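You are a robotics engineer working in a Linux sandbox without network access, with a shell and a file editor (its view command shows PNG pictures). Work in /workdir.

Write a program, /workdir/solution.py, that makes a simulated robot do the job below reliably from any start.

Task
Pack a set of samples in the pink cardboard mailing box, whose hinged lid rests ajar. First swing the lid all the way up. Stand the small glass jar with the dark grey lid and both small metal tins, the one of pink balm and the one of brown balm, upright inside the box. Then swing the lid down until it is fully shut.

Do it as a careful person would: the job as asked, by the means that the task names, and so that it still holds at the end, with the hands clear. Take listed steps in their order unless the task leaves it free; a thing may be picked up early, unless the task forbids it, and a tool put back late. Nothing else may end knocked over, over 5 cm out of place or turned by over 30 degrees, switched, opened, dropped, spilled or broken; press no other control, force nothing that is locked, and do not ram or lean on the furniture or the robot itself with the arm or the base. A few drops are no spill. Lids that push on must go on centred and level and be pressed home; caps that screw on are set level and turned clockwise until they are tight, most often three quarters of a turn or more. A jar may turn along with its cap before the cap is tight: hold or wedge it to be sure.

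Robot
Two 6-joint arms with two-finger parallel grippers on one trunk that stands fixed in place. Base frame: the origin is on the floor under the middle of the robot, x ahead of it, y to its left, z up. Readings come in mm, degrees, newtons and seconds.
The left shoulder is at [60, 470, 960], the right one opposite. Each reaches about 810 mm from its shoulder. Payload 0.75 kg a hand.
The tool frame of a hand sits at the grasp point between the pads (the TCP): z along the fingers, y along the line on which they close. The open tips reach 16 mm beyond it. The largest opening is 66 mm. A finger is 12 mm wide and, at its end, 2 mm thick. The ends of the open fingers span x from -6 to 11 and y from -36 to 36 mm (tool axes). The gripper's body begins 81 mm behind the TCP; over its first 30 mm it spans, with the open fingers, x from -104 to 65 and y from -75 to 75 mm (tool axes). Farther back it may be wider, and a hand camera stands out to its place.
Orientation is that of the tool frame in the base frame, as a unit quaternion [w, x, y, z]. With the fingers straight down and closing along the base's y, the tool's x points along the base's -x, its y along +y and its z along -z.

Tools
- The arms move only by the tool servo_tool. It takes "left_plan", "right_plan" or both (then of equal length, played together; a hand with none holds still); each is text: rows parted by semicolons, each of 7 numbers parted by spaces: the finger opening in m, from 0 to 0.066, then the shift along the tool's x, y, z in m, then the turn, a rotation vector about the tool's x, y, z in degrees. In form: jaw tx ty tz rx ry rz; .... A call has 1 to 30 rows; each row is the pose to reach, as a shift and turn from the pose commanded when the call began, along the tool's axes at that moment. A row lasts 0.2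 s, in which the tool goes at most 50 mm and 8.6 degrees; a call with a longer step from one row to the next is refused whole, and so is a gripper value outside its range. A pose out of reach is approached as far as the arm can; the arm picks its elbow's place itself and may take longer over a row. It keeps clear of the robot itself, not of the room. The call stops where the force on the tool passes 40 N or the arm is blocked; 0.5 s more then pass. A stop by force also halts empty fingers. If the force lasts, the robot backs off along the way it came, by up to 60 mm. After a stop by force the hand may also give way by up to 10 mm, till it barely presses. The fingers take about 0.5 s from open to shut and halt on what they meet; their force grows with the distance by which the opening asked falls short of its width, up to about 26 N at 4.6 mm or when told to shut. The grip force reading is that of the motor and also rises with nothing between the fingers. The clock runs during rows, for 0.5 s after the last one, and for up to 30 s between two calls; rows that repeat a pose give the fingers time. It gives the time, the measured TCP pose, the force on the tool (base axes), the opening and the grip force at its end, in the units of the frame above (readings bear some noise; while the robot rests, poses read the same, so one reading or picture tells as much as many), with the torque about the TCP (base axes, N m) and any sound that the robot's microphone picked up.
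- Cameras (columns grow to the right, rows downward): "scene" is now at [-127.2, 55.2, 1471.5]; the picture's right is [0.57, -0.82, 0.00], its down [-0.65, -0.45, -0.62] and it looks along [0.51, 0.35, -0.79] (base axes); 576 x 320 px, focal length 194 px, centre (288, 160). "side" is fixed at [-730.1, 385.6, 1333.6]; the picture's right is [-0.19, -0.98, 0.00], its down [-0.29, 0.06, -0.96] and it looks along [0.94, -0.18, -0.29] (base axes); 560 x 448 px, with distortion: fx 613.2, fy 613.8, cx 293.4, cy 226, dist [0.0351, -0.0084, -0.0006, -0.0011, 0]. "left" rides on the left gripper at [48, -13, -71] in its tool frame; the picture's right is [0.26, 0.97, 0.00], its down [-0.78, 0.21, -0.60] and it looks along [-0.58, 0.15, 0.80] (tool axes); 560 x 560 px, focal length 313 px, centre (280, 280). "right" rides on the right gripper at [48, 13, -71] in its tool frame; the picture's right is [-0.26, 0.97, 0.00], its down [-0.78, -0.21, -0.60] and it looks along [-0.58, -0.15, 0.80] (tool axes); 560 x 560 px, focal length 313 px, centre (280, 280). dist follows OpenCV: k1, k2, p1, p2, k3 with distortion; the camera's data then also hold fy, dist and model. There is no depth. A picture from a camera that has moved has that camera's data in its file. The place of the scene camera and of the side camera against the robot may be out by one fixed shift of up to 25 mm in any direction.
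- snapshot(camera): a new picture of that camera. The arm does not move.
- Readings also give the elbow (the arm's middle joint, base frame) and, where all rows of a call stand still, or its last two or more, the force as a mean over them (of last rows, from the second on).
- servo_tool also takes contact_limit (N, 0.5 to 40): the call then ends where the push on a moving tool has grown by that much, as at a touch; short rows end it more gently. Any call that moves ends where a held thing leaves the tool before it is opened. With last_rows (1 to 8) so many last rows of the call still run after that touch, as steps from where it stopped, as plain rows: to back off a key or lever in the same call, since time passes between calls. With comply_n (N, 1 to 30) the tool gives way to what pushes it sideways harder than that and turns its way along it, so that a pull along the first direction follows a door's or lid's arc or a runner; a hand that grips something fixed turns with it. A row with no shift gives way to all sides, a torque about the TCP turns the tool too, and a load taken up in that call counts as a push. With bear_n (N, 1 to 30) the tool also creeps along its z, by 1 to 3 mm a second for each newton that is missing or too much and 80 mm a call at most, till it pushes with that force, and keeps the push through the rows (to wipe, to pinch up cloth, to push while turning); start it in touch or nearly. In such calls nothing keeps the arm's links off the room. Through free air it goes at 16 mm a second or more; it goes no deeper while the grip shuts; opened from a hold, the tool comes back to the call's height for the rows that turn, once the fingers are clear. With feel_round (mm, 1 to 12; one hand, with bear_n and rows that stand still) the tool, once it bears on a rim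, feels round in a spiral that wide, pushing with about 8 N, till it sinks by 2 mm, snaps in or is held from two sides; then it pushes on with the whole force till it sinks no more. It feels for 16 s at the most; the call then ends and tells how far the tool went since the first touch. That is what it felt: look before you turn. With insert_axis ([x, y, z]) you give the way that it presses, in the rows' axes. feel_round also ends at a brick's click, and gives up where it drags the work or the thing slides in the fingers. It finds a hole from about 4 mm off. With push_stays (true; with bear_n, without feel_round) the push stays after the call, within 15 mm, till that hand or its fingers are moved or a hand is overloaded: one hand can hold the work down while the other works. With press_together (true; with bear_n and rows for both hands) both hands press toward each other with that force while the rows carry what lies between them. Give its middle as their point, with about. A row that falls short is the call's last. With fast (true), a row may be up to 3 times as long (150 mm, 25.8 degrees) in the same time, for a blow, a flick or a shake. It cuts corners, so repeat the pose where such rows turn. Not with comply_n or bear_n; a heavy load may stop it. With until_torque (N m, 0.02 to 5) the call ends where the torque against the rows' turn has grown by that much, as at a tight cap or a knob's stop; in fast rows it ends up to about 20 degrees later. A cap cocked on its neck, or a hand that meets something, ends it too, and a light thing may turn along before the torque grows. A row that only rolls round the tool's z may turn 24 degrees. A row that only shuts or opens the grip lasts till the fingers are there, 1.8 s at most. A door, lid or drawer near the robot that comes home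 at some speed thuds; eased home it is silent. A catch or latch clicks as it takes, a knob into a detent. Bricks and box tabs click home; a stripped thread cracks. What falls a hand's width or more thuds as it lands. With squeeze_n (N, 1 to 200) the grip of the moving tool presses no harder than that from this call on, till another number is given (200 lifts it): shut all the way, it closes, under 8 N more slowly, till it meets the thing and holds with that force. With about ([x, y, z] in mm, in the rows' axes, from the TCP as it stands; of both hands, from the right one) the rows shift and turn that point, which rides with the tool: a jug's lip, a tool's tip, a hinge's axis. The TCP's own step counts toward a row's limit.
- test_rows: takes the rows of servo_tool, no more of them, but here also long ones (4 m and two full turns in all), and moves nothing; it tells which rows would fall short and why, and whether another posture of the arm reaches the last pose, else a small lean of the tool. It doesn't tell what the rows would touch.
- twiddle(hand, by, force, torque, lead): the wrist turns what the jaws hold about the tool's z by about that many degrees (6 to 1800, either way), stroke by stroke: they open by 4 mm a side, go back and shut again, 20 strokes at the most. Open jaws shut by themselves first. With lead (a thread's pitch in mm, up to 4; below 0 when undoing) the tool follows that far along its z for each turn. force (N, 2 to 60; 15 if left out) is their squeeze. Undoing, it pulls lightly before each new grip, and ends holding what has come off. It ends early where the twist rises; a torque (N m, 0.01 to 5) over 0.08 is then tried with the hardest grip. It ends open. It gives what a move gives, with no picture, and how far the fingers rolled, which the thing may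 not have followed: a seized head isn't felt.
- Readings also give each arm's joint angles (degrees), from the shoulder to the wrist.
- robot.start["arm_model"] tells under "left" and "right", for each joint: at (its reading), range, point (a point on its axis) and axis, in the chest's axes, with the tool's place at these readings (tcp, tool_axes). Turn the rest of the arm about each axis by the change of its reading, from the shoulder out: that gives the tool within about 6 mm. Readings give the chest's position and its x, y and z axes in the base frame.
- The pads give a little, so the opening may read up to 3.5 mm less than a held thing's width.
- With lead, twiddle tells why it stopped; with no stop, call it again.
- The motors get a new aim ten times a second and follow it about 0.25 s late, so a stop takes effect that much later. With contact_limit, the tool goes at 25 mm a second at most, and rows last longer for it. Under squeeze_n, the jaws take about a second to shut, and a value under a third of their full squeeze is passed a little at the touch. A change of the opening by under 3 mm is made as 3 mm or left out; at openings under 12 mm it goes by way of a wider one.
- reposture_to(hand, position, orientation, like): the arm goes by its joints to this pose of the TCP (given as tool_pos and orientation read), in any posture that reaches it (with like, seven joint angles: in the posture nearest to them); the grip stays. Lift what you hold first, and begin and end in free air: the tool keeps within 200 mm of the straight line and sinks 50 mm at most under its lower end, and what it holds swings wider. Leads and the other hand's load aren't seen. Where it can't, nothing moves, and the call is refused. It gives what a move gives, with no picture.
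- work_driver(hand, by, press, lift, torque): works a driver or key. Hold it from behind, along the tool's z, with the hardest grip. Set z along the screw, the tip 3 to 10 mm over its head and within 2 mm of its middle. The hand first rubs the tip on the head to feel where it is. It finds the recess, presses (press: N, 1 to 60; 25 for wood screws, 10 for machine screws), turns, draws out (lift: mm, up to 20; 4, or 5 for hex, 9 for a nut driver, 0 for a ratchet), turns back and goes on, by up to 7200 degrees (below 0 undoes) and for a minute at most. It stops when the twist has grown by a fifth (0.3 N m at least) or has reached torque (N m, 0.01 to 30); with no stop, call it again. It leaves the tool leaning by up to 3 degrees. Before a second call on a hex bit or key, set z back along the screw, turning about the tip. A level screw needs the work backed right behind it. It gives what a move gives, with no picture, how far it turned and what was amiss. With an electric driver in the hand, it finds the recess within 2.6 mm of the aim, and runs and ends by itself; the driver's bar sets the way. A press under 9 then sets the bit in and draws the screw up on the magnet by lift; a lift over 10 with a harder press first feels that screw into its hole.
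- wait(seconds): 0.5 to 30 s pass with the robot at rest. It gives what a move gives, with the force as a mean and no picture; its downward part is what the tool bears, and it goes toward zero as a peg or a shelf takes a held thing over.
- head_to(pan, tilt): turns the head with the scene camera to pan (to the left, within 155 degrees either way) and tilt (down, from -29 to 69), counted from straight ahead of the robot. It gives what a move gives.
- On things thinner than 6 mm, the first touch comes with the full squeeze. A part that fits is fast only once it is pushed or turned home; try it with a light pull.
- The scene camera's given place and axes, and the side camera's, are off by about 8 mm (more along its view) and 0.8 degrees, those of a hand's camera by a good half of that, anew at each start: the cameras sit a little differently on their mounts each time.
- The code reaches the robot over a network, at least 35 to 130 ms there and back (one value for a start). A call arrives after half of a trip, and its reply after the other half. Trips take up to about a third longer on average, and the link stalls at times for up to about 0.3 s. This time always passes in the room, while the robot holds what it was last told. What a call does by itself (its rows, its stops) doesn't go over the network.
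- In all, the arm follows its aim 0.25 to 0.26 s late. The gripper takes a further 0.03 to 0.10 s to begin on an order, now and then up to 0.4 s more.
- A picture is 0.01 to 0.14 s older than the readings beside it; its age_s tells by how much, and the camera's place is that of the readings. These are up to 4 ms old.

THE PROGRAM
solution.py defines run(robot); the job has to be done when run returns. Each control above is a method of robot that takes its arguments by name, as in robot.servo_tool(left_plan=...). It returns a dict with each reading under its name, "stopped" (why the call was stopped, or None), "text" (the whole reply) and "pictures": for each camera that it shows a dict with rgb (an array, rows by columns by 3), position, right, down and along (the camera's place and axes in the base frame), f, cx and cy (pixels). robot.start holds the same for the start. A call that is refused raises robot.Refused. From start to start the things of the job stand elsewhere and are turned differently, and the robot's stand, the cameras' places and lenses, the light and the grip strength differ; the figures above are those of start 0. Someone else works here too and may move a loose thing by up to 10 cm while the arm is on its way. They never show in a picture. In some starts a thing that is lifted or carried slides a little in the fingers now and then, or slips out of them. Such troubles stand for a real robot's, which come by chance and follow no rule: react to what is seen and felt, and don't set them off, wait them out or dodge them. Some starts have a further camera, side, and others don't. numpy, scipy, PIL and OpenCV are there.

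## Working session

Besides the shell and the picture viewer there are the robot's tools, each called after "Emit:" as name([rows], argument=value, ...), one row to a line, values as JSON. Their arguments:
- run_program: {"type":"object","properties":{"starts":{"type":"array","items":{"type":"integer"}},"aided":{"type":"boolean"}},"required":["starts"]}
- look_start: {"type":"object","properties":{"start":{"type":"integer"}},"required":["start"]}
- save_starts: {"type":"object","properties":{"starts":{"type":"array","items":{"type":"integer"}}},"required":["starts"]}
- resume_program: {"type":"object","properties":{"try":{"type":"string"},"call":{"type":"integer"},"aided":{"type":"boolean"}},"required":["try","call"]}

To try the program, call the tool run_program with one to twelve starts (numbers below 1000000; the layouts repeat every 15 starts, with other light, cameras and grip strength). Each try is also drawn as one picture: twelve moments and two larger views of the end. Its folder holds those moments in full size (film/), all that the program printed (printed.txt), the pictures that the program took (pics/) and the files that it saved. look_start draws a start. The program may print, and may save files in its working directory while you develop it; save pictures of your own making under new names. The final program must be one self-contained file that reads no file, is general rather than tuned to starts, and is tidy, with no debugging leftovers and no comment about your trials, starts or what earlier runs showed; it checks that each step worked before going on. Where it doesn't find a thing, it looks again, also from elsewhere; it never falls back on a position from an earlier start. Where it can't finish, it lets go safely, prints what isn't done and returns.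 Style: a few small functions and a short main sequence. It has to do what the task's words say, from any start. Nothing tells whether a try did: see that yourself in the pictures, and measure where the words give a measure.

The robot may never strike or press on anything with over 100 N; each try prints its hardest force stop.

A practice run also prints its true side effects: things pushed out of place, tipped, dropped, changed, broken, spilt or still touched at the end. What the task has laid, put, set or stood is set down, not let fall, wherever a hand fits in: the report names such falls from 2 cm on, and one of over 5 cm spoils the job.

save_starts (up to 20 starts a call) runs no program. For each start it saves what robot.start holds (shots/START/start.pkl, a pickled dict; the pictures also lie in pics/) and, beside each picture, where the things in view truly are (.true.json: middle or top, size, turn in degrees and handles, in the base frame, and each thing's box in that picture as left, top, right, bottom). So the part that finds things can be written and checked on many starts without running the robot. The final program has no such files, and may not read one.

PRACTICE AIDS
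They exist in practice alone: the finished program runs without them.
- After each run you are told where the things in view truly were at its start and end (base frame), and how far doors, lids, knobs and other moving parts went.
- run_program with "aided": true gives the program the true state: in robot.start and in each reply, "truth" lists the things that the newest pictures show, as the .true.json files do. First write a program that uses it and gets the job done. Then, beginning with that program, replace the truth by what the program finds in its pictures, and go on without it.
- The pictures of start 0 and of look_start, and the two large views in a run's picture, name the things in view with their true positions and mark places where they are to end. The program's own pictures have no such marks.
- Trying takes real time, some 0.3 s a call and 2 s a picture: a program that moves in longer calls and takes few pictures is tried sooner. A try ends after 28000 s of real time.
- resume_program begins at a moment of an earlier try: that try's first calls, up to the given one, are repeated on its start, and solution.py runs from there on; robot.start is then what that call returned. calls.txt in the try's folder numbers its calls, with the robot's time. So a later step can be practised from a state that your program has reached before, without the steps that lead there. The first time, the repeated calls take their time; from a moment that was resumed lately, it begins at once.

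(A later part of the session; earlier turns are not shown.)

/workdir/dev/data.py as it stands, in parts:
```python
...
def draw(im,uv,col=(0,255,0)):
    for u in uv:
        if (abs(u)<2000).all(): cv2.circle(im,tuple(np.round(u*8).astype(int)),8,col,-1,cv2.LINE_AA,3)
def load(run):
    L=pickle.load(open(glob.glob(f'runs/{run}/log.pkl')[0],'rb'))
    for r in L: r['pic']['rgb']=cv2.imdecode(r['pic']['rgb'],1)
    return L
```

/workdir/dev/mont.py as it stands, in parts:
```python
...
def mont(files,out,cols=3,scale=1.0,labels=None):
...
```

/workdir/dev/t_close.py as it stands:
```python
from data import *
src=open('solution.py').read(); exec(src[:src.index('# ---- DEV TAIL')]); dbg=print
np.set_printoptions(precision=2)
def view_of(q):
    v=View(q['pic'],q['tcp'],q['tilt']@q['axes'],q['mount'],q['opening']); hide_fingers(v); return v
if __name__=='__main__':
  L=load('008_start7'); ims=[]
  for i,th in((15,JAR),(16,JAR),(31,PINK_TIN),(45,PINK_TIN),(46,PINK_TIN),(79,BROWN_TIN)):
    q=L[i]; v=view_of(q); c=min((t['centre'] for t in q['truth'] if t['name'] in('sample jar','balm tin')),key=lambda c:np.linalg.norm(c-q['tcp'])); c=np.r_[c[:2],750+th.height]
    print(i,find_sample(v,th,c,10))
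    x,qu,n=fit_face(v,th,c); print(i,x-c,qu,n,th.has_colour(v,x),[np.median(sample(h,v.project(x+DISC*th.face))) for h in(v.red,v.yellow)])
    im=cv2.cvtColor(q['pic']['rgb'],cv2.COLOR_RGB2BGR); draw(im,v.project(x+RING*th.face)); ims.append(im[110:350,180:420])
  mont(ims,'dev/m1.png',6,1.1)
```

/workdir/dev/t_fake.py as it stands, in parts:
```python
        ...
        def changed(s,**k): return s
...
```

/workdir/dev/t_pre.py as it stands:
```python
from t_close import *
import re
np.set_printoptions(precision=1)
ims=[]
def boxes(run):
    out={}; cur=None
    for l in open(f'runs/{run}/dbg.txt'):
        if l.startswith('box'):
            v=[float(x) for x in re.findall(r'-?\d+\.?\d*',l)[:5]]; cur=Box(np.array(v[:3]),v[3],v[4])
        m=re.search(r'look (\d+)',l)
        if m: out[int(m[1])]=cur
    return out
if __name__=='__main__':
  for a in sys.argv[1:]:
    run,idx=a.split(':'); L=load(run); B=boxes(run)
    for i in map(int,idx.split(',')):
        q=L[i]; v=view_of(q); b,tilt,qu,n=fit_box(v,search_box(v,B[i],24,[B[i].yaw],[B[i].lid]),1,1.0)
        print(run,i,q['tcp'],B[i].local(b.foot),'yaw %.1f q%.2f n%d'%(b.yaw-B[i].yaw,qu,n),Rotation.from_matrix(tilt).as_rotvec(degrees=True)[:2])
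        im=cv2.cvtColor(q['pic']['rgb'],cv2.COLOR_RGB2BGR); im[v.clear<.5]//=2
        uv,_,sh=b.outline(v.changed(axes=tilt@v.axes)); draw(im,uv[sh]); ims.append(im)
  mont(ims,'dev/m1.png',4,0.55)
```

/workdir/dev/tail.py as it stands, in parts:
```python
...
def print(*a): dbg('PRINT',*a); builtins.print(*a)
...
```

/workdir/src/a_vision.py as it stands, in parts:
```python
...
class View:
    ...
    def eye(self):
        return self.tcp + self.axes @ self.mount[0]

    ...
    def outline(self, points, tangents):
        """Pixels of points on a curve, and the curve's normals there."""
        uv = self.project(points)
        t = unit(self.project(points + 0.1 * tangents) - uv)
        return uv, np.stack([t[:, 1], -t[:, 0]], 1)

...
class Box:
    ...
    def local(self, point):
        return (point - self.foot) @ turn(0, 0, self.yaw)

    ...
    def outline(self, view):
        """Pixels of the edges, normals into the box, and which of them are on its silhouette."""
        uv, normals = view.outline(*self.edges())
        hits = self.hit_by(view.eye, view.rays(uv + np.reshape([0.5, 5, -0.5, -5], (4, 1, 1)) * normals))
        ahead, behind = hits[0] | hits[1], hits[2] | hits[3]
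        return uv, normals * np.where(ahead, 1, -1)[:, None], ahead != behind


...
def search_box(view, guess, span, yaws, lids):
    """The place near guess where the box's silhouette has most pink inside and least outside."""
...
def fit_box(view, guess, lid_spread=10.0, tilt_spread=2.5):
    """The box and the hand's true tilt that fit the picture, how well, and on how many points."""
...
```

Emit:
run_program(starts=[6,8,9,11,12,13,14,19], aided=true)

```text
start 6: the program ran to its end; ended at 285 s after 201 calls; force stops 0; side effects: none; picture: runs/014_start6/film.png
truly, at the start (base frame, mm): pink mailer lid middle [403.0, 330.0, 847.0], turned to 29.3 degrees (shut 0.0, open 130.0); sample jar middle [360.0, 110.0, 774.0], turned -90.0 degrees; pink mailer inside top [400.0, 330.0, 753.0], turned -90.0 degrees; balm tin middle [356.0, -103.0, 771.0], turned 154.0 degrees; balm tin middle [448.0, 192.0, 771.0], turned -180.0 degrees; glass cleaner spray trigger middle [430.0, -253.0, 975.0], turned to -0.0 degrees (shut 0.0, open 20.0); glass cleaner spray middle [430.0, -290.0, 885.0], turned -90.0 degrees; card reader middle [480.0, -460.0, 761.0], turned -78.0 degrees; pink mailer middle [400.0, 330.0, 780.0], turned -90.0 degrees; airbrush compressor vent valve middle [643.0, -150.0, 939.0], turned to 0.0 degrees (shut 0.0, open 90.0); card reader charger middle [730.0, -450.0, 768.0], turned -90.0 degrees; airbrush compressor power switch middle [596.0, -111.0, 898.0], slid to 0.0 (shut 0.0, open 18.0); lid middle [360.0, 110.0, 795.0], turned -90.0 degrees
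truly, at the end (base frame, mm): pink mailer lid middle [396.0, 328.0, 812.0], turned to -0.0 degrees (shut 0.0, open 130.0); sample jar middle [400.0, 383.0, 777.0], turned -90.0 degrees; balm tin middle [399.0, 322.0, 774.0], turned 136.0 degrees; balm tin middle [390.0, 266.0, 774.0], turned 16.0 degrees; lid middle [400.0, 383.0, 798.0], turned -90.0 degrees; pink mailer middle [402.0, 328.0, 780.0], turned -90.0 degrees; eye shadow palette lid middle [556.0, 546.0, 805.0], turned to 105.0 degrees (shut 0.0, open 125.0); eye shadow palette middle [500.0, 540.0, 756.0], turned -84.0 degrees; glass cleaner spray trigger middle [430.0, -253.0, 975.0], turned to -0.0 degrees (shut 0.0, open 20.0); lip gloss middle [480.0, 690.0, 802.0], turned -90.0 degrees; lip gloss middle [450.0, 730.0, 802.0], turned -90.0 degrees; glass cleaner spray middle [430.0, -290.0, 885.0], turned -90.0 degrees; bulb mirror middle [740.0, 470.0, 985.0], turned -90.0 degrees; lip gloss middle [480.0, 770.0, 802.0], turned -90.0 degrees; card reader middle [480.0, -460.0, 761.0], turned -78.0 degrees; microfibre cloth middle [585.0, 167.0, 753.0], its own corners [[512.0, 246.0, 754.0], [508.0, 99.0, 753.0], [655.0, 91.0, 755.0], [659.0, 238.0, 754.0]], 100% lying open
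truly, parts that move: pink mailer lid turns from 0 (shut) to 130 (open) degrees: 29.3 at the start, -0 to 130 on the way, -0 at the end; glass cleaner spray trigger turns from 0 (shut) to 20 (open) degrees: -0 at the start, -0 to -0 on the way, -0 at the end; airbrush compressor vent valve turns from 0 (shut) to 90 (open) degrees: 0 at the start, 0 to 0 on the way, 0 at the end; airbrush compressor power switch slides from 0 (shut) to 18 (open) mm: 0 at the start, 0 to 0 on the way, 0 at the end; eye shadow palette lid turns from 0 (shut) to 125 (open) degrees: 105 at the start, 105 to 105 on the way, 105 at the end; bulb mirror power switch slides from 0 (shut) to 18 (open) mm: 0 at the start, 0 to 0 on the way, 0 at the end; airbrush air slider slides from 0 (shut) to 18 (open) mm: 0 at the start, 0 to 0 on the way, 0 at the end; mirror table blushers drawer slides from 0 (shut) to 330 (open) mm: 0 at the start, 0 to 0 on the way, 0 at the end
Done

start 8: the program ran to its end; ended at 277 s after 207 calls; force stops 0; side effects: none; picture: runs/014_start8/film.png
truly, at the start (base frame, mm): pink mailer lid middle [403.0, 330.0, 847.0], turned to 29.3 degrees (shut 0.0, open 130.0); sample jar middle [360.0, 110.0, 774.0], turned -90.0 degrees; pink mailer inside top [400.0, 330.0, 753.0], turned -90.0 degrees; balm tin middle [367.0, -54.0, 771.0], turned 166.0 degrees; balm tin middle [442.0, 151.0, 771.0], turned -166.0 degrees; glass cleaner spray trigger middle [430.0, -253.0, 975.0], turned to -0.0 degrees (shut 0.0, open 20.0); glass cleaner spray middle [430.0, -290.0, 885.0], turned -90.0 degrees; card reader middle [480.0, -460.0, 761.0], turned -78.0 degrees; pink mailer middle [400.0, 330.0, 780.0], turned -90.0 degrees; eye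 shadow palette lid middle [556.0, 546.0, 805.0], turned to 105.0 degrees (shut 0.0, open 125.0); lid middle [360.0, 110.0, 795.0], turned -90.0 degrees; eye shadow palette middle [500.0, 540.0, 756.0], turned -84.0 degrees; airbrush compressor vent valve middle [643.0, -150.0, 939.0], turned to 0.0 degrees (shut 0.0, open 90.0); card reader charger middle [730.0, -450.0, 768.0], turned -90.0 degrees; airbrush compressor power switch middle [596.0, -111.0, 898.0], slid to 0.0 (shut 0.0, open 18.0); lip gloss middle [480.0, 690.0, 802.0], turned -90.0 degrees
truly, at the end (base frame, mm): pink mailer lid middle [396.0, 329.0, 812.0], turned to -0.0 degrees (shut 0.0, open 130.0); sample jar middle [401.0, 386.0, 777.0], turned -73.0 degrees; balm tin middle [400.0, 324.0, 774.0], turned 165.0 degrees; balm tin middle [398.0, 271.0, 774.0], turned -150.0 degrees; lid middle [401.0, 386.0, 798.0], turned -73.0 degrees; pink mailer middle [402.0, 329.0, 780.0], turned -90.0 degrees; eye shadow palette lid middle [556.0, 546.0, 805.0], turned to 105.0 degrees (shut 0.0, open 125.0); eye shadow palette middle [500.0, 540.0, 756.0], turned -84.0 degrees; glass cleaner spray trigger middle [430.0, -253.0, 975.0], turned to -0.0 degrees (shut 0.0, open 20.0); lip gloss middle [480.0, 690.0, 802.0], turned -90.0 degrees; lip gloss middle [450.0, 730.0, 802.0], turned -90.0 degrees; glass cleaner spray middle [430.0, -290.0, 885.0], turned -90.0 degrees; bulb mirror middle [740.0, 470.0, 985.0], turned -90.0 degrees; lip gloss middle [480.0, 770.0, 802.0], turned -90.0 degrees; card reader middle [480.0, -460.0, 761.0], turned -78.0 degrees; microfibre cloth middle [585.0, 167.0, 753.0], its own corners [[512.0, 246.0, 754.0], [508.0, 99.0, 753.0], [655.0, 91.0, 755.0], [659.0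, 238.0, 754.0]], 100% lying open
truly, parts that move: pink mailer lid turns from 0 (shut) to 130 (open) degrees: 29.3 at the start, -0 to 130 on the way, -0 at the end; glass cleaner spray trigger turns from 0 (shut) to 20 (open) degrees: -0 at the start, -0 to -0 on the way, -0 at the end; eye shadow palette lid turns from 0 (shut) to 125 (open) degrees: 105 at the start, 105 to 105 on the way, 105 at the end; airbrush compressor vent valve turns from 0 (shut) to 90 (open) degrees: 0 at the start, 0 to 0 on the way, 0 at the end; airbrush compressor power switch slides from 0 (shut) to 18 (open) mm: 0 at the start, 0 to 0 on the way, 0 at the end; bulb mirror power switch slides from 0 (shut) to 18 (open) mm: 0 at the start, 0 to 0 on the way, 0 at the end; airbrush air slider slides from 0 (shut) to 18 (open) mm: 0 at the start, 0 to 0 on the way, 0 at the end; mirror table blushers drawer slides from 0 (shut) to 330 (open) mm: 0 at the start, 0 to 0 on the way, 0 at the end
Trying again: the left arm was stopped: stopped in row 9 (left hand): the held thing left the tool; the commanded pose is now the measured one
Done

start 9: the program ran to its end; ended at 246 s after 164 calls; force stops 0; side effects: none; picture: runs/014_start9/film.png
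truly, at the start (base frame, mm): pink mailer lid middle [453.0, 330.0, 847.0], turned to 29.3 degrees (shut 0.0, open 130.0); sample jar middle [410.0, 110.0, 774.0], turned -90.0 degrees; pink mailer inside top [450.0, 330.0, 753.0], turned -90.0 degrees; balm tin middle [410.0, -30.0, 771.0], turned -90.0 degrees; balm tin middle [497.0, 191.0, 771.0], turned 66.0 degrees; glass cleaner spray trigger middle [480.0, -253.0, 975.0], turned to -0.0 degrees (shut 0.0, open 20.0); glass cleaner spray middle [480.0, -290.0, 885.0], turned -90.0 degrees; card reader middle [530.0, -460.0, 761.0], turned -78.0 degrees; pink mailer middle [450.0, 330.0, 780.0], turned -90.0 degrees; lid middle [410.0, 110.0, 795.0], turned -90.0 degrees; eye shadow palette lid middle [606.0, 546.0, 805.0], turned to 105.0 degrees (shut 0.0, open 125.0); eye shadow palette middle [550.0, 540.0, 756.0], turned -84.0 degrees; airbrush compressor vent valve middle [693.0, -150.0, 939.0], turned to 0.0 degrees (shut 0.0, open 90.0)
truly, at the end (base frame, mm): pink mailer lid middle [445.0, 330.0, 812.0], turned to -0.0 degrees (shut 0.0, open 130.0); sample jar middle [451.0, 383.0, 777.0], turned -90.0 degrees; balm tin middle [455.0, 326.0, 774.0], turned -105.0 degrees; balm tin middle [455.0, 264.0, 774.0], turned -102.0 degrees; lid middle [451.0, 383.0, 798.0], turned -90.0 degrees; pink mailer middle [451.0, 330.0, 780.0], turned -90.0 degrees; eye shadow palette lid middle [606.0, 546.0, 805.0], turned to 105.0 degrees (shut 0.0, open 125.0); eye shadow palette middle [550.0, 540.0, 756.0], turned -84.0 degrees; lip gloss middle [530.0, 690.0, 802.0], turned -90.0 degrees; glass cleaner spray trigger middle [480.0, -253.0, 975.0], turned to -0.0 degrees (shut 0.0, open 20.0); lip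 gloss middle [500.0, 730.0, 802.0], turned -90.0 degrees; glass cleaner spray middle [480.0, -290.0, 885.0], turned -90.0 degrees; bulb mirror middle [790.0, 470.0, 985.0], turned -90.0 degrees; lip gloss middle [530.0, 770.0, 802.0], turned -90.0 degrees; bulb mirror power switch middle [716.0, 619.0, 800.0], slid to 0.0 (shut 0.0, open 18.0); card reader middle [530.0, -460.0, 761.0], turned -78.0 degrees
truly, parts that move: pink mailer lid turns from 0 (shut) to 130 (open) degrees: 29.3 at the start, -0 to 130 on the way, -0 at the end; glass cleaner spray trigger turns from 0 (shut) to 20 (open) degrees: -0 at the start, -0 to -0 on the way, -0 at the end; eye shadow palette lid turns from 0 (shut) to 125 (open) degrees: 105 at the start, 105 to 105 on the way, 105 at the end; airbrush compressor vent valve turns from 0 (shut) to 90 (open) degrees: 0 at the start, 0 to 0 on the way, 0 at the end; bulb mirror power switch slides from 0 (shut) to 18 (open) mm: 0 at the start, 0 to 0 on the way, 0 at the end; airbrush air slider slides from 0 (shut) to 18 (open) mm: 0 at the start, 0 to 0 on the way, 0 at the end; airbrush compressor power switch slides from 0 (shut) to 18 (open) mm: 0 at the start, 0 to 0 on the way, 0 at the end; mirror table blushers drawer slides from 0 (shut) to 330 (open) mm: 0 at the start, 0 to 0 on the way, 0 at the end
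Done

start 11: the program ran to its end; ended at 264 s after 177 calls; force stops 0; side effects: none; picture: runs/014_start11/film.png
truly, at the start (base frame, mm): pink mailer lid middle [403.0, 330.0, 847.0], turned to 29.3 degrees (shut 0.0, open 130.0); sample jar middle [360.0, 110.0, 774.0], turned -90.0 degrees; pink mailer inside top [400.0, 330.0, 753.0], turned -90.0 degrees; balm tin middle [379.0, 46.0, 771.0], turned -1.0 degrees; balm tin middle [442.0, 183.0, 771.0], turned -64.0 degrees; glass cleaner spray trigger middle [430.0, -253.0, 975.0], turned to -0.0 degrees (shut 0.0, open 20.0); glass cleaner spray middle [430.0, -290.0, 885.0], turned -90.0 degrees; card reader middle [480.0, -460.0, 761.0], turned -78.0 degrees; pink mailer middle [400.0, 330.0, 780.0], turned -90.0 degrees; airbrush compressor vent valve middle [643.0, -150.0, 939.0], turned to 0.0 degrees (shut 0.0, open 90.0); lid middle [360.0, 110.0, 795.0], turned -90.0 degrees; eye shadow palette lid middle [556.0, 546.0, 805.0], turned to 105.0 degrees (shut 0.0, open 125.0); eye shadow palette middle [500.0, 540.0, 756.0], turned -84.0 degrees; card reader charger middle [730.0, -450.0, 768.0], turned -90.0 degrees; airbrush compressor power switch middle [596.0, -111.0, 898.0], slid to 0.0 (shut 0.0, open 18.0)
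truly, at the end (base frame, mm): pink mailer lid middle [395.0, 329.0, 812.0], turned to -0.0 degrees (shut 0.0, open 130.0); sample jar middle [395.0, 382.0, 777.0], turned -75.0 degrees; balm tin middle [399.0, 323.0, 774.0], turned -46.0 degrees; balm tin middle [395.0, 268.0, 774.0], turned -77.0 degrees; lid middle [395.0, 382.0, 798.0], turned -75.0 degrees; pink mailer middle [401.0, 329.0, 780.0], turned -90.0 degrees; eye shadow palette lid middle [556.0, 546.0, 805.0], turned to 105.0 degrees (shut 0.0, open 125.0); eye shadow palette middle [500.0, 540.0, 756.0], turned -84.0 degrees; glass cleaner spray trigger middle [430.0, -253.0, 975.0], turned to -0.0 degrees (shut 0.0, open 20.0); lip gloss middle [480.0, 690.0, 802.0], turned -90.0 degrees; lip gloss middle [450.0, 730.0, 802.0], turned -90.0 degrees; glass cleaner spray middle [430.0, -290.0, 885.0], turned -90.0 degrees; bulb mirror middle [740.0, 470.0, 985.0], turned -90.0 degrees; lip gloss middle [480.0, 770.0, 802.0], turned -90.0 degrees; bulb mirror power switch middle [666.0, 619.0, 800.0], slid to 0.0 (shut 0.0, open 18.0); card reader middle [480.0, -460.0, 761.0], turned -78.0 degrees
truly, parts that move: pink mailer lid turns from 0 (shut) to 130 (open) degrees: 29.3 at the start, -0 to 128.2 on the way, -0 at the end; glass cleaner spray trigger turns from 0 (shut) to 20 (open) degrees: -0 at the start, -0 to -0 on the way, -0 at the end; airbrush compressor vent valve turns from 0 (shut) to 90 (open) degrees: 0 at the start, 0 to 0 on the way, 0 at the end; eye shadow palette lid turns from 0 (shut) to 125 (open) degrees: 105 at the start, 105 to 105 on the way, 105 at the end; airbrush compressor power switch slides from 0 (shut) to 18 (open) mm: 0 at the start, 0 to 0 on the way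, 0 at the end; bulb mirror power switch slides from 0 (shut) to 18 (open) mm: 0 at the start, 0 to 0 on the way, 0 at the end; airbrush air slider slides from 0 (shut) to 18 (open) mm: 0 at the start, 0 to 0 on the way, 0 at the end
Trying again: the box is not where it was
Done

start 12: the program ran to its end; ended at 337 s after 251 calls; force stops 0; side effects: none; picture: runs/014_start12/film.png
truly, at the start (base frame, mm): pink mailer lid middle [403.0, 330.0, 847.0], turned to 29.3 degrees (shut 0.0, open 130.0); sample jar middle [360.0, 110.0, 774.0], turned -90.0 degrees; pink mailer inside top [400.0, 330.0, 753.0], turned -90.0 degrees; balm tin middle [342.0, 4.0, 771.0], turned -95.0 degrees; balm tin middle [470.0, 191.0, 771.0], turned 101.0 degrees; airbrush air slider middle [504.0, 17.0, 864.0], slid to 0.0 (shut 0.0, open 18.0); lid middle [360.0, 110.0, 795.0], turned -90.0 degrees; airbrush middle [471.0, 25.0, 814.0], turned -120.0 degrees; glass cleaner spray trigger middle [430.0, -253.0, 975.0], turned to -0.0 degrees (shut 0.0, open 20.0); air hose middle [471.0, -89.0, 763.0]; airbrush holder middle [480.0, 20.0, 767.0], turned -120.0 degrees; airbrush compressor power switch middle [596.0, -111.0, 898.0], slid to 0.0 (shut 0.0, open 18.0); glass cleaner spray middle [430.0, -290.0, 885.0], turned -90.0 degrees; airbrush compressor vent valve middle [643.0, -150.0, 939.0], turned to 0.0 degrees (shut 0.0, open 90.0); pink mailer middle [400.0, 330.0, 780.0], turned -90.0 degrees
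truly, at the end (base frame, mm): pink mailer lid middle [395.0, 329.0, 812.0], turned to -0.0 degrees (shut 0.0, open 130.0); sample jar middle [396.0, 388.0, 777.0], turned -102.0 degrees; balm tin middle [396.0, 321.0, 774.0], turned -90.0 degrees; balm tin middle [396.0, 264.0, 774.0], turned -63.0 degrees; lid middle [396.0, 388.0, 798.0], turned -102.0 degrees; pink mailer middle [401.0, 329.0, 780.0], turned -89.0 degrees; eye shadow palette lid middle [556.0, 546.0, 805.0], turned to 105.0 degrees (shut 0.0, open 125.0); eye shadow palette middle [500.0, 540.0, 756.0], turned -84.0 degrees; glass cleaner spray trigger middle [430.0, -253.0, 975.0], turned to -0.0 degrees (shut 0.0, open 20.0); lip gloss middle [480.0, 690.0, 802.0], turned -90.0 degrees; lip gloss middle [450.0, 730.0, 802.0], turned -90.0 degrees; glass cleaner spray middle [430.0, -290.0, 885.0], turned -90.0 degrees; bulb mirror middle [740.0, 470.0, 985.0], turned -90.0 degrees; lip gloss middle [480.0, 770.0, 802.0], turned -90.0 degrees; bulb mirror power switch middle [666.0, 619.0, 800.0], slid to 0.0 (shut 0.0, open 18.0); card reader middle [480.0, -460.0, 761.0], turned -78.0 degrees
truly, parts that move: pink mailer lid turns from 0 (shut) to 130 (open) degrees: 29.3 at the start, -0 to 130 on the way, -0 at the end; airbrush air slider slides from 0 (shut) to 18 (open) mm: 0 at the start, 0 to 0 on the way, 0 at the end; glass cleaner spray trigger turns from 0 (shut) to 20 (open) degrees: -0 at the start, -0 to -0 on the way, -0 at the end; airbrush compressor power switch slides from 0 (shut) to 18 (open) mm: 0 at the start, 0 to 0 on the way, 0 at the end; airbrush compressor vent valve turns from 0 (shut) to 90 (open) degrees: 0 at the start, 0 to 0 on the way, 0 at the end;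 eye shadow palette lid turns from 0 (shut) to 125 (open) degrees: 105 at the start, 105 to 105 on the way, 105 at the end; bulb mirror power switch slides from 0 (shut) to 18 (open) mm: 0 at the start, 0 to 0 on the way, 0 at the end
Trying again: the tin of pink balm is not where it was
Trying again: there is no room to move the tin of brown balm
Trying again: there is no room to move the tin of brown balm
Done

start 13: the program ran to its end; ended at 250 s after 169 calls; force stops 0; side effects: none; picture: runs/014_start13/film.png
truly, at the start (base frame, mm): pink mailer lid middle [403.0, 330.0, 847.0], turned to 29.3 degrees (shut 0.0, open 130.0); sample jar middle [360.0, 110.0, 774.0], turned -90.0 degrees; pink mailer inside top [400.0, 330.0, 753.0], turned -90.0 degrees; balm tin middle [359.0, 33.0, 771.0], turned 167.0 degrees; balm tin middle [403.0, 174.0, 771.0], turned 80.0 degrees; glass cleaner spray trigger middle [430.0, -253.0, 975.0], turned to -0.0 degrees (shut 0.0, open 20.0); glass cleaner spray middle [430.0, -290.0, 885.0], turned -90.0 degrees; card reader middle [480.0, -460.0, 761.0], turned -78.0 degrees; pink mailer middle [400.0, 330.0, 780.0], turned -90.0 degrees; eye shadow palette lid middle [556.0, 546.0, 805.0], turned to 105.0 degrees (shut 0.0, open 125.0); eye shadow palette middle [500.0, 540.0, 756.0], turned -84.0 degrees; airbrush compressor vent valve middle [643.0, -150.0, 939.0], turned to 0.0 degrees (shut 0.0, open 90.0); lid middle [360.0, 110.0, 795.0], turned -90.0 degrees; bulb mirror middle [740.0, 470.0, 985.0], turned -90.0 degrees; card reader charger middle [730.0, -450.0, 768.0], turned -90.0 degrees; lip gloss middle [480.0, 690.0, 802.0], turned -90.0 degrees
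truly, at the end (base frame, mm): pink mailer lid middle [396.0, 329.0, 812.0], turned to -0.0 degrees (shut 0.0, open 130.0); sample jar middle [398.0, 381.0, 777.0], turned -75.0 degrees; balm tin middle [397.0, 322.0, 774.0], turned -163.0 degrees; balm tin middle [393.0, 266.0, 774.0], turned -84.0 degrees; lid middle [398.0, 381.0, 798.0], turned -75.0 degrees; pink mailer middle [402.0, 329.0, 780.0], turned -90.0 degrees; eye shadow palette lid middle [556.0, 546.0, 805.0], turned to 105.0 degrees (shut 0.0, open 125.0); eye shadow palette middle [500.0, 540.0, 756.0], turned -84.0 degrees; glass cleaner spray trigger middle [430.0, -253.0, 975.0], turned to -0.0 degrees (shut 0.0, open 20.0); lip gloss middle [480.0, 690.0, 802.0], turned -90.0 degrees; lip gloss middle [450.0, 730.0, 802.0], turned -90.0 degrees; glass cleaner spray middle [430.0, -290.0, 885.0], turned -90.0 degrees; bulb mirror middle [740.0, 470.0, 985.0], turned -90.0 degrees; lip gloss middle [480.0, 770.0, 802.0], turned -90.0 degrees; card reader middle [480.0, -460.0, 761.0], turned -78.0 degrees; microfibre cloth middle [585.0, 167.0, 753.0], its own corners [[512.0, 246.0, 754.0], [508.0, 99.0, 753.0], [655.0, 91.0, 755.0], [659.0, 238.0, 754.0]], 100% lying open
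truly, parts that move: pink mailer lid turns from 0 (shut) to 130 (open) degrees: 29.3 at the start, -0 to 130 on the way, -0 at the end; glass cleaner spray trigger turns from 0 (shut) to 20 (open) degrees: -0 at the start, -0 to -0 on the way, -0 at the end; eye shadow palette lid turns from 0 (shut) to 125 (open) degrees: 105 at the start, 105 to 105 on the way, 105 at the end; airbrush compressor vent valve turns from 0 (shut) to 90 (open) degrees: 0 at the start, 0 to 0 on the way, 0 at the end; bulb mirror power switch slides from 0 (shut) to 18 (open) mm: 0 at the start, 0 to 0 on the way, 0 at the end; airbrush air slider slides from 0 (shut) to 18 (open) mm: 0 at the start, 0 to 0 on the way, 0 at the end; airbrush compressor power switch slides from 0 (shut) to 18 (open) mm: 0 at the start, 0 to 0 on the way, 0 at the end
Done

start 14: the program ran to its end; ended at 243 s after 172 calls; force stops 0; side effects: none; picture: runs/014_start14/film.png
truly, at the start (base frame, mm): pink mailer lid middle [403.0, 330.0, 847.0], turned to 29.3 degrees (shut 0.0, open 130.0); sample jar middle [360.0, 110.0, 774.0], turned -90.0 degrees; pink mailer inside top [400.0, 330.0, 753.0], turned -90.0 degrees; balm tin middle [345.0, -59.0, 771.0], turned 110.0 degrees; balm tin middle [471.0, 120.0, 771.0], turned 97.0 degrees; glass cleaner spray trigger middle [430.0, -253.0, 975.0], turned to -0.0 degrees (shut 0.0, open 20.0); glass cleaner spray middle [430.0, -290.0, 885.0], turned -90.0 degrees; card reader middle [480.0, -460.0, 761.0], turned -78.0 degrees; pink mailer middle [400.0, 330.0, 780.0], turned -90.0 degrees; airbrush compressor vent valve middle [643.0, -150.0, 939.0], turned to 0.0 degrees (shut 0.0, open 90.0); card reader charger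 middle [730.0, -450.0, 768.0], turned -90.0 degrees; airbrush compressor power switch middle [596.0, -111.0, 898.0], slid to 0.0 (shut 0.0, open 18.0)
truly, at the end (base frame, mm): pink mailer lid middle [394.0, 329.0, 812.0], turned to -0.0 degrees (shut 0.0, open 130.0); sample jar middle [399.0, 382.0, 777.0], turned -106.0 degrees; pink mailer inside top [400.0, 329.0, 753.0], turned -90.0 degrees; balm tin middle [399.0, 322.0, 774.0], turned 77.0 degrees; balm tin middle [395.0, 265.0, 774.0], turned 67.0 degrees; lid middle [399.0, 382.0, 798.0], turned -106.0 degrees; pink mailer middle [400.0, 329.0, 780.0], turned -90.0 degrees; eye shadow palette lid middle [556.0, 546.0, 805.0], turned to 105.0 degrees (shut 0.0, open 125.0); eye shadow palette middle [500.0, 540.0, 756.0], turned -84.0 degrees; glass cleaner spray trigger middle [430.0, -253.0, 975.0], turned to -0.0 degrees (shut 0.0, open 20.0); lip gloss middle [480.0, 690.0, 802.0], turned -90.0 degrees; lip gloss middle [450.0, 730.0, 802.0], turned -90.0 degrees; glass cleaner spray middle [430.0, -290.0, 885.0], turned -90.0 degrees; bulb mirror middle [740.0, 470.0, 985.0], turned -90.0 degrees; lip gloss middle [480.0, 770.0, 802.0], turned -90.0 degrees; card reader middle [480.0, -460.0, 761.0], turned -78.0 degrees
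truly, parts that move: pink mailer lid turns from 0 (shut) to 130 (open) degrees: 29.3 at the start, -0 to 130 on the way, -0 at the end; glass cleaner spray trigger turns from 0 (shut) to 20 (open) degrees: -0 at the start, -0 to -0 on the way, -0 at the end; airbrush compressor vent valve turns from 0 (shut) to 90 (open) degrees: 0 at the start, 0 to 0 on the way, 0 at the end; airbrush compressor power switch slides from 0 (shut) to 18 (open) mm: 0 at the start, 0 to 0 on the way, 0 at the end; eye shadow palette lid turns from 0 (shut) to 125 (open) degrees: 105 at the start, 105 to 105 on the way, 105 at the end; bulb mirror power switch slides from 0 (shut) to 18 (open) mm: 0 at the start, 0 to 0 on the way, 0 at the end; airbrush air slider slides from 0 (shut) to 18 (open) mm: 0 at the start, 0 to 0 on the way, 0 at the end; mirror table blushers drawer slides from 0 (shut) to 330 (open) mm: 0 at the start, 0 to 0 on the way, 0 at the end
Done

start 19: the program ran to its end; ended at 246 s after 178 calls; force stops 0; side effects: none; picture: runs/014_start19/film.png
truly, at the start (base frame, mm): pink mailer lid middle [353.0, 380.0, 847.0], turned to 29.3 degrees (shut 0.0, open 130.0); sample jar middle [310.0, 160.0, 774.0], turned -90.0 degrees; pink mailer inside top [350.0, 380.0, 753.0], turned -90.0 degrees; balm tin middle [310.0, 20.0, 771.0], turned -90.0 degrees; balm tin middle [292.0, 231.0, 771.0], turned 128.0 degrees; glass cleaner spray trigger middle [380.0, -203.0, 975.0], turned to -0.0 degrees (shut 0.0, open 20.0); card reader middle [430.0, -410.0, 761.0], turned -78.0 degrees; glass cleaner spray middle [380.0, -240.0, 885.0], turned -90.0 degrees; pink mailer middle [350.0, 380.0, 780.0], turned -90.0 degrees; eye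 shadow palette lid middle [506.0, 596.0, 805.0], turned to 105.0 degrees (shut 0.0, open 125.0); card reader charger middle [680.0, -400.0, 768.0], turned -90.0 degrees; bulb mirror middle [690.0, 520.0, 985.0], turned -90.0 degrees; eye shadow palette middle [450.0, 590.0, 756.0], turned -84.0 degrees; airbrush compressor vent valve middle [593.0, -100.0, 939.0], turned to 0.0 degrees (shut 0.0, open 90.0); lip gloss middle [430.0, 740.0, 802.0], turned -90.0 degrees
truly, at the end (base frame, mm): pink mailer lid middle [344.0, 379.0, 812.0], turned to -0.0 degrees (shut 0.0, open 130.0); sample jar middle [346.0, 434.0, 777.0], turned -90.0 degrees; pink mailer inside top [350.0, 379.0, 753.0], turned -90.0 degrees; balm tin middle [348.0, 373.0, 774.0], turned -90.0 degrees; balm tin middle [346.0, 317.0, 774.0], turned 129.0 degrees; lid middle [346.0, 434.0, 798.0], turned -90.0 degrees; pink mailer middle [350.0, 379.0, 780.0], turned -90.0 degrees; eye shadow palette lid middle [506.0, 596.0, 805.0], turned to 105.0 degrees (shut 0.0, open 125.0); eye shadow palette middle [450.0, 590.0, 756.0], turned -84.0 degrees; glass cleaner spray trigger middle [380.0, -203.0, 975.0], turned to -0.0 degrees (shut 0.0, open 20.0); lip gloss middle [430.0, 740.0, 802.0], turned -90.0 degrees; lip gloss middle [400.0, 780.0, 802.0], turned -90.0 degrees; glass cleaner spray middle [380.0, -240.0, 885.0], turned -90.0 degrees; bulb mirror middle [690.0, 520.0, 985.0], turned -90.0 degrees; card reader middle [430.0, -410.0, 761.0], turned -78.0 degrees; lip gloss middle [430.0, 820.0, 802.0], turned -90.0 degrees
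truly, parts that move: pink mailer lid turns from 0 (shut) to 130 (open) degrees: 29.3 at the start, -0 to 130 on the way, -0 at the end; glass cleaner spray trigger turns from 0 (shut) to 20 (open) degrees: -0 at the start, -0 to -0 on the way, -0 at the end; eye shadow palette lid turns from 0 (shut) to 125 (open) degrees: 105 at the start, 105 to 105 on the way, 105 at the end; airbrush compressor vent valve turns from 0 (shut) to 90 (open) degrees: 0 at the start, 0 to 0 on the way, 0 at the end; bulb mirror power switch slides from 0 (shut) to 18 (open) mm: 0 at the start, 0 to 0 on the way, 0 at the end; airbrush air slider slides from 0 (shut) to 18 (open) mm: 0 at the start, 0 to 0 on the way, 0 at the end; airbrush compressor power switch slides from 0 (shut) to 18 (open) mm: 0 at the start, 0 to 0 on the way, 0 at the end; mirror table blushers drawer slides from 0 (shut) to 330 (open) mm: 0 at the start, 0 to 0 on the way, 0 at the end
Done
```

```bash
cd /workdir && cp solution.py dev/sol_014.py && cp -r src dev/src_014
f(){ grep -v "look\|TRUE [^pts]" runs/$1/dbg.txt | sed 's/  */ /g; s/array//g; s/\[ /[/g'; }
f 014_start8 | grep -B3 -A7 "!! call.*held" | cut -c1-100; echo; f 014_start11 | grep -B3 "PRINT.*not where" | cut -c1-100; echo; f 014_start12 | grep -B2 "PRINT Try" | cut -c1-150; for r in 6 8 9 11 12 13 14 19; do grep recheck runs/014_start$r/dbg.txt | sed 's/.* q/q/' | tr '\n' ' '; grep -c "!!" runs/014_start$r/dbg.txt; done
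```

```text
pick 24 [-0.5 0.7 -0.7]
 #90 l to [365.1 -59.9 779.4] h-75 err [-0.5 0.4 0.3] 0.1 w 66.0 lid 130.0
 TRUE tin0 [362. -54. 771.] 164.0 0
 !! call 92 servo_tool stopped in row 9 (left hand): the held thing left the tool; the commanded pos
 #93 l to [365. -60.5 878.1] h-74 err [-2.5 2.6 -21.8] 1.9 w 0.0 lid 130.0
PRINT Trying again: the left arm was stopped: stopped in row 9 (left hand): the held thing left the 
 #94 l to [361.3 -52.1 905.9] h-75 err [-2.7 -0.2 -14.4] 1.3 w 0.0 lid 130.0
 #97 l to [354.4 -43.1 960. ] h-75 err [1. -1.3 10.4] 0.3 w 65.8 lid 130.0
 #98 l to [381.9 467.7 1005. ] h-80 err [0.9 -0.8 2.1] 0.4 w 65.8 lid 130.0
box [392.7 332.7 745.3] 0.2 130.3 q0.99 n144 [-0.2 0. 0. ] ['7:0.76:1545', '32:0.74:1484', '68:0.61:
packed {'glass jar': ([-0., 59., 54.])}

box [398.4 332.4 754.2] -1.6 28.8 q0.92 n119 [3.2 2.6 0. ] ['11:0.82:2342', '29:0.92:2421', '68:0.49
 #6 l to [270.4 331.8 897. ] h9 err [-0.5 -1. 1.8] 0.4 w 66.0 lid 29.3
recheck [-15.6 7.4 11.4] -0.8 q0.53 n109
PRINT Trying again: the box is not where it was

 #85 l to [345.6 18. 840. ] h-92 err [-1.2 -1.5 1.6] 0.3 w 66.0 lid 130.0
pick 68 None
PRINT Trying again: the tin of pink balm is not where it was
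--
survey {' pink balm': ([380., 316., 793.]), 'brown balm': ([468., 189., 790.]), 'glass jar': ([384., 387., 802.])} 675 [-3.1 0. 3.2]
plan tin of brown balm lean 15 room -3 inside True [0. -61. 3.]
PRINT Trying again: there is no room to move the tin of brown balm
--
survey {' pink balm': ([381., 316., 794.]), 'brown balm': ([468., 189., 791.]), 'glass jar': ([384., 388., 803.])} 686 [-3.2 0. 3.4]
plan tin of brown balm lean 15 room -1 inside True [0. -61. 3.]
PRINT Trying again: there is no room to move the tin of brown balm
q0.77 n106 q0.97 n62 q0.96 n74 q0.98 n49 0
q0.82 n101 q0.93 n61 q0.92 n49 q0.97 n76 1
q0.81 n109 q0.95 n65 q0.91 n64 q0.95 n73 0
q0.53 n109 q0.63 n103 q0.96 n68 q0.98 n57 q0.84 n77 0
q0.83 n113 q1.00 n43 q0.94 n64 q0.98 n46 0
q0.80 n121 q0.93 n55 q0.95 n79 q1.00 n76 0
q0.80 n86 q0.93 n59 q0.97 n74 q0.92 n61 0
q0.88 n81 q0.91 n57 q0.98 n61 q0.94 n62 0
```

```bash
cd /workdir && cat > dev/t_pre2.py <<'E'
from t_pre import *
ims=[]
for a in sys.argv[1:]:
    run,idx=a.split(':'); L=load(run); B=boxes(run)
    for i in map(int,idx.split(',')):
        q=L[i]; v=view_of(dict(q,tilt=np.eye(3)))
        b,tilt,qu,n=fit_box(v,search_box(v,B[i],48,B[i].yaw+np.array([-3,0,3]),[B[i].lid]),2,3.0)
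        print(run,i,B[i].local(b.foot),'yaw %.1f lid %.1f q%.2f n%d'%(b.yaw-B[i].yaw,b.lid,qu,n),Rotation.from_matrix(tilt).as_rotvec(degrees=True)[:2])
        im=cv2.cvtColor(q['pic']['rgb'],cv2.COLOR_RGB2BGR); im[v.clear<.5]//=2
        uv,_,sh=b.outline(v.changed(axes=tilt@v.axes)); draw(im,uv[sh]); ims.append(im[:360]); ims.append(cv2.cvtColor(np.uint8(np.clip(v.pink*1000+30,0,255)),cv2.COLOR_GRAY2BGR)[:360])
mont(ims,'dev/m1.png',4,0.6)
E
python dev/t_pre2.py 014_start11:2 014_start6:2
for r in 013_start3 013_start4 013_start5 014_start6 014_start8 014_start9 014_start11 014_start12 014_start13 014_start14 014_start19; do echo $r $(grep survey runs/$r/dbg.txt | head -1 | sed 's/.*} [0-9]* //') $(grep recheck runs/$r/dbg.txt | tail -2 | sed 's/recheck//; s/q.*//') $(grep ^box runs/$r/dbg.txt | head -1| sed 's/.*n[0-9]* \[/[/; s/\] \[.*/]/'); done
```

```text
014_start11 2 [-15.8   7.6  12. ] yaw -0.9 lid 22.5 q0.53 n109 [-1.5 -6.7]
014_start6 2 [ 12.7 -16.6   0.4] yaw 0.8 lid 29.4 q0.76 n106 [-3.5 -0.9]
013_start3 [0.2 0. 3.8] [11.5 3.8 4.6] -0.7 [10.5 3.5 3.2] -0.9 [-2.5 -3.1 0. ]
013_start4 [0.5 0. 3.6] [8.4 1.8 3. ] -1.1 [7.2 1.7 2.3] -1.0 [-1. -0.5 0. ]
013_start5 [ 0.4 0. -1.3] [ 3. -1. 2.4] -1.1 [ 2. -0. 1.3] -0.7 [-0.7 0.8 0. ]
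014_start6 [0. 0. 5.1] [11.8 1.2 2.9] -1.2 [ 7. 1.4 -0.4] -0.6 [-0.8 0.5 0. ]
014_start8 [1.8 0. 1. ] [ 3.5 -0.8 2.2] -0.9 [ 6.1 -3.3 4.1] -1.2 [-2.2 1.7 0. ]
014_start9 [-0.2 0. -1.9] [1.6 0.4 0. ] 0.6 [ 0.8 0.1 -0.6] 0.3 [0.9 1. 0. ]
014_start11 [-0.6 0. -0.3] [ 6. 0.6 -0.4] 0.8 [ 0.8 -1.8 -2.8] -0.1 [3.2 2.6 0. ]
014_start12 [-1.9 0. 4.1] [ 3.5 8. -7.9] 0.1 [ 3.1 4.9 -1.3] -0.3 [ 0.4 -1.3 0. ]
014_start13 [-1.2 0. 3.6] [8.2 3.4 0.3] -0.3 [9.4 3.6 1.6] -0.4 [0.1 0.2 0. ]
014_start14 [-1.6 0. -0.7] [2.7 0.7 0.2] 0.4 [ 0.1 0.3 -3.1] 0.5 [2.7 2.2 0. ]
014_start19 [0.2 0. 3.2] [6.9 1.6 1.6] -1.0 [7.6 1.8 3.6] -1.1 [-1.2 0.1 0. ]
```

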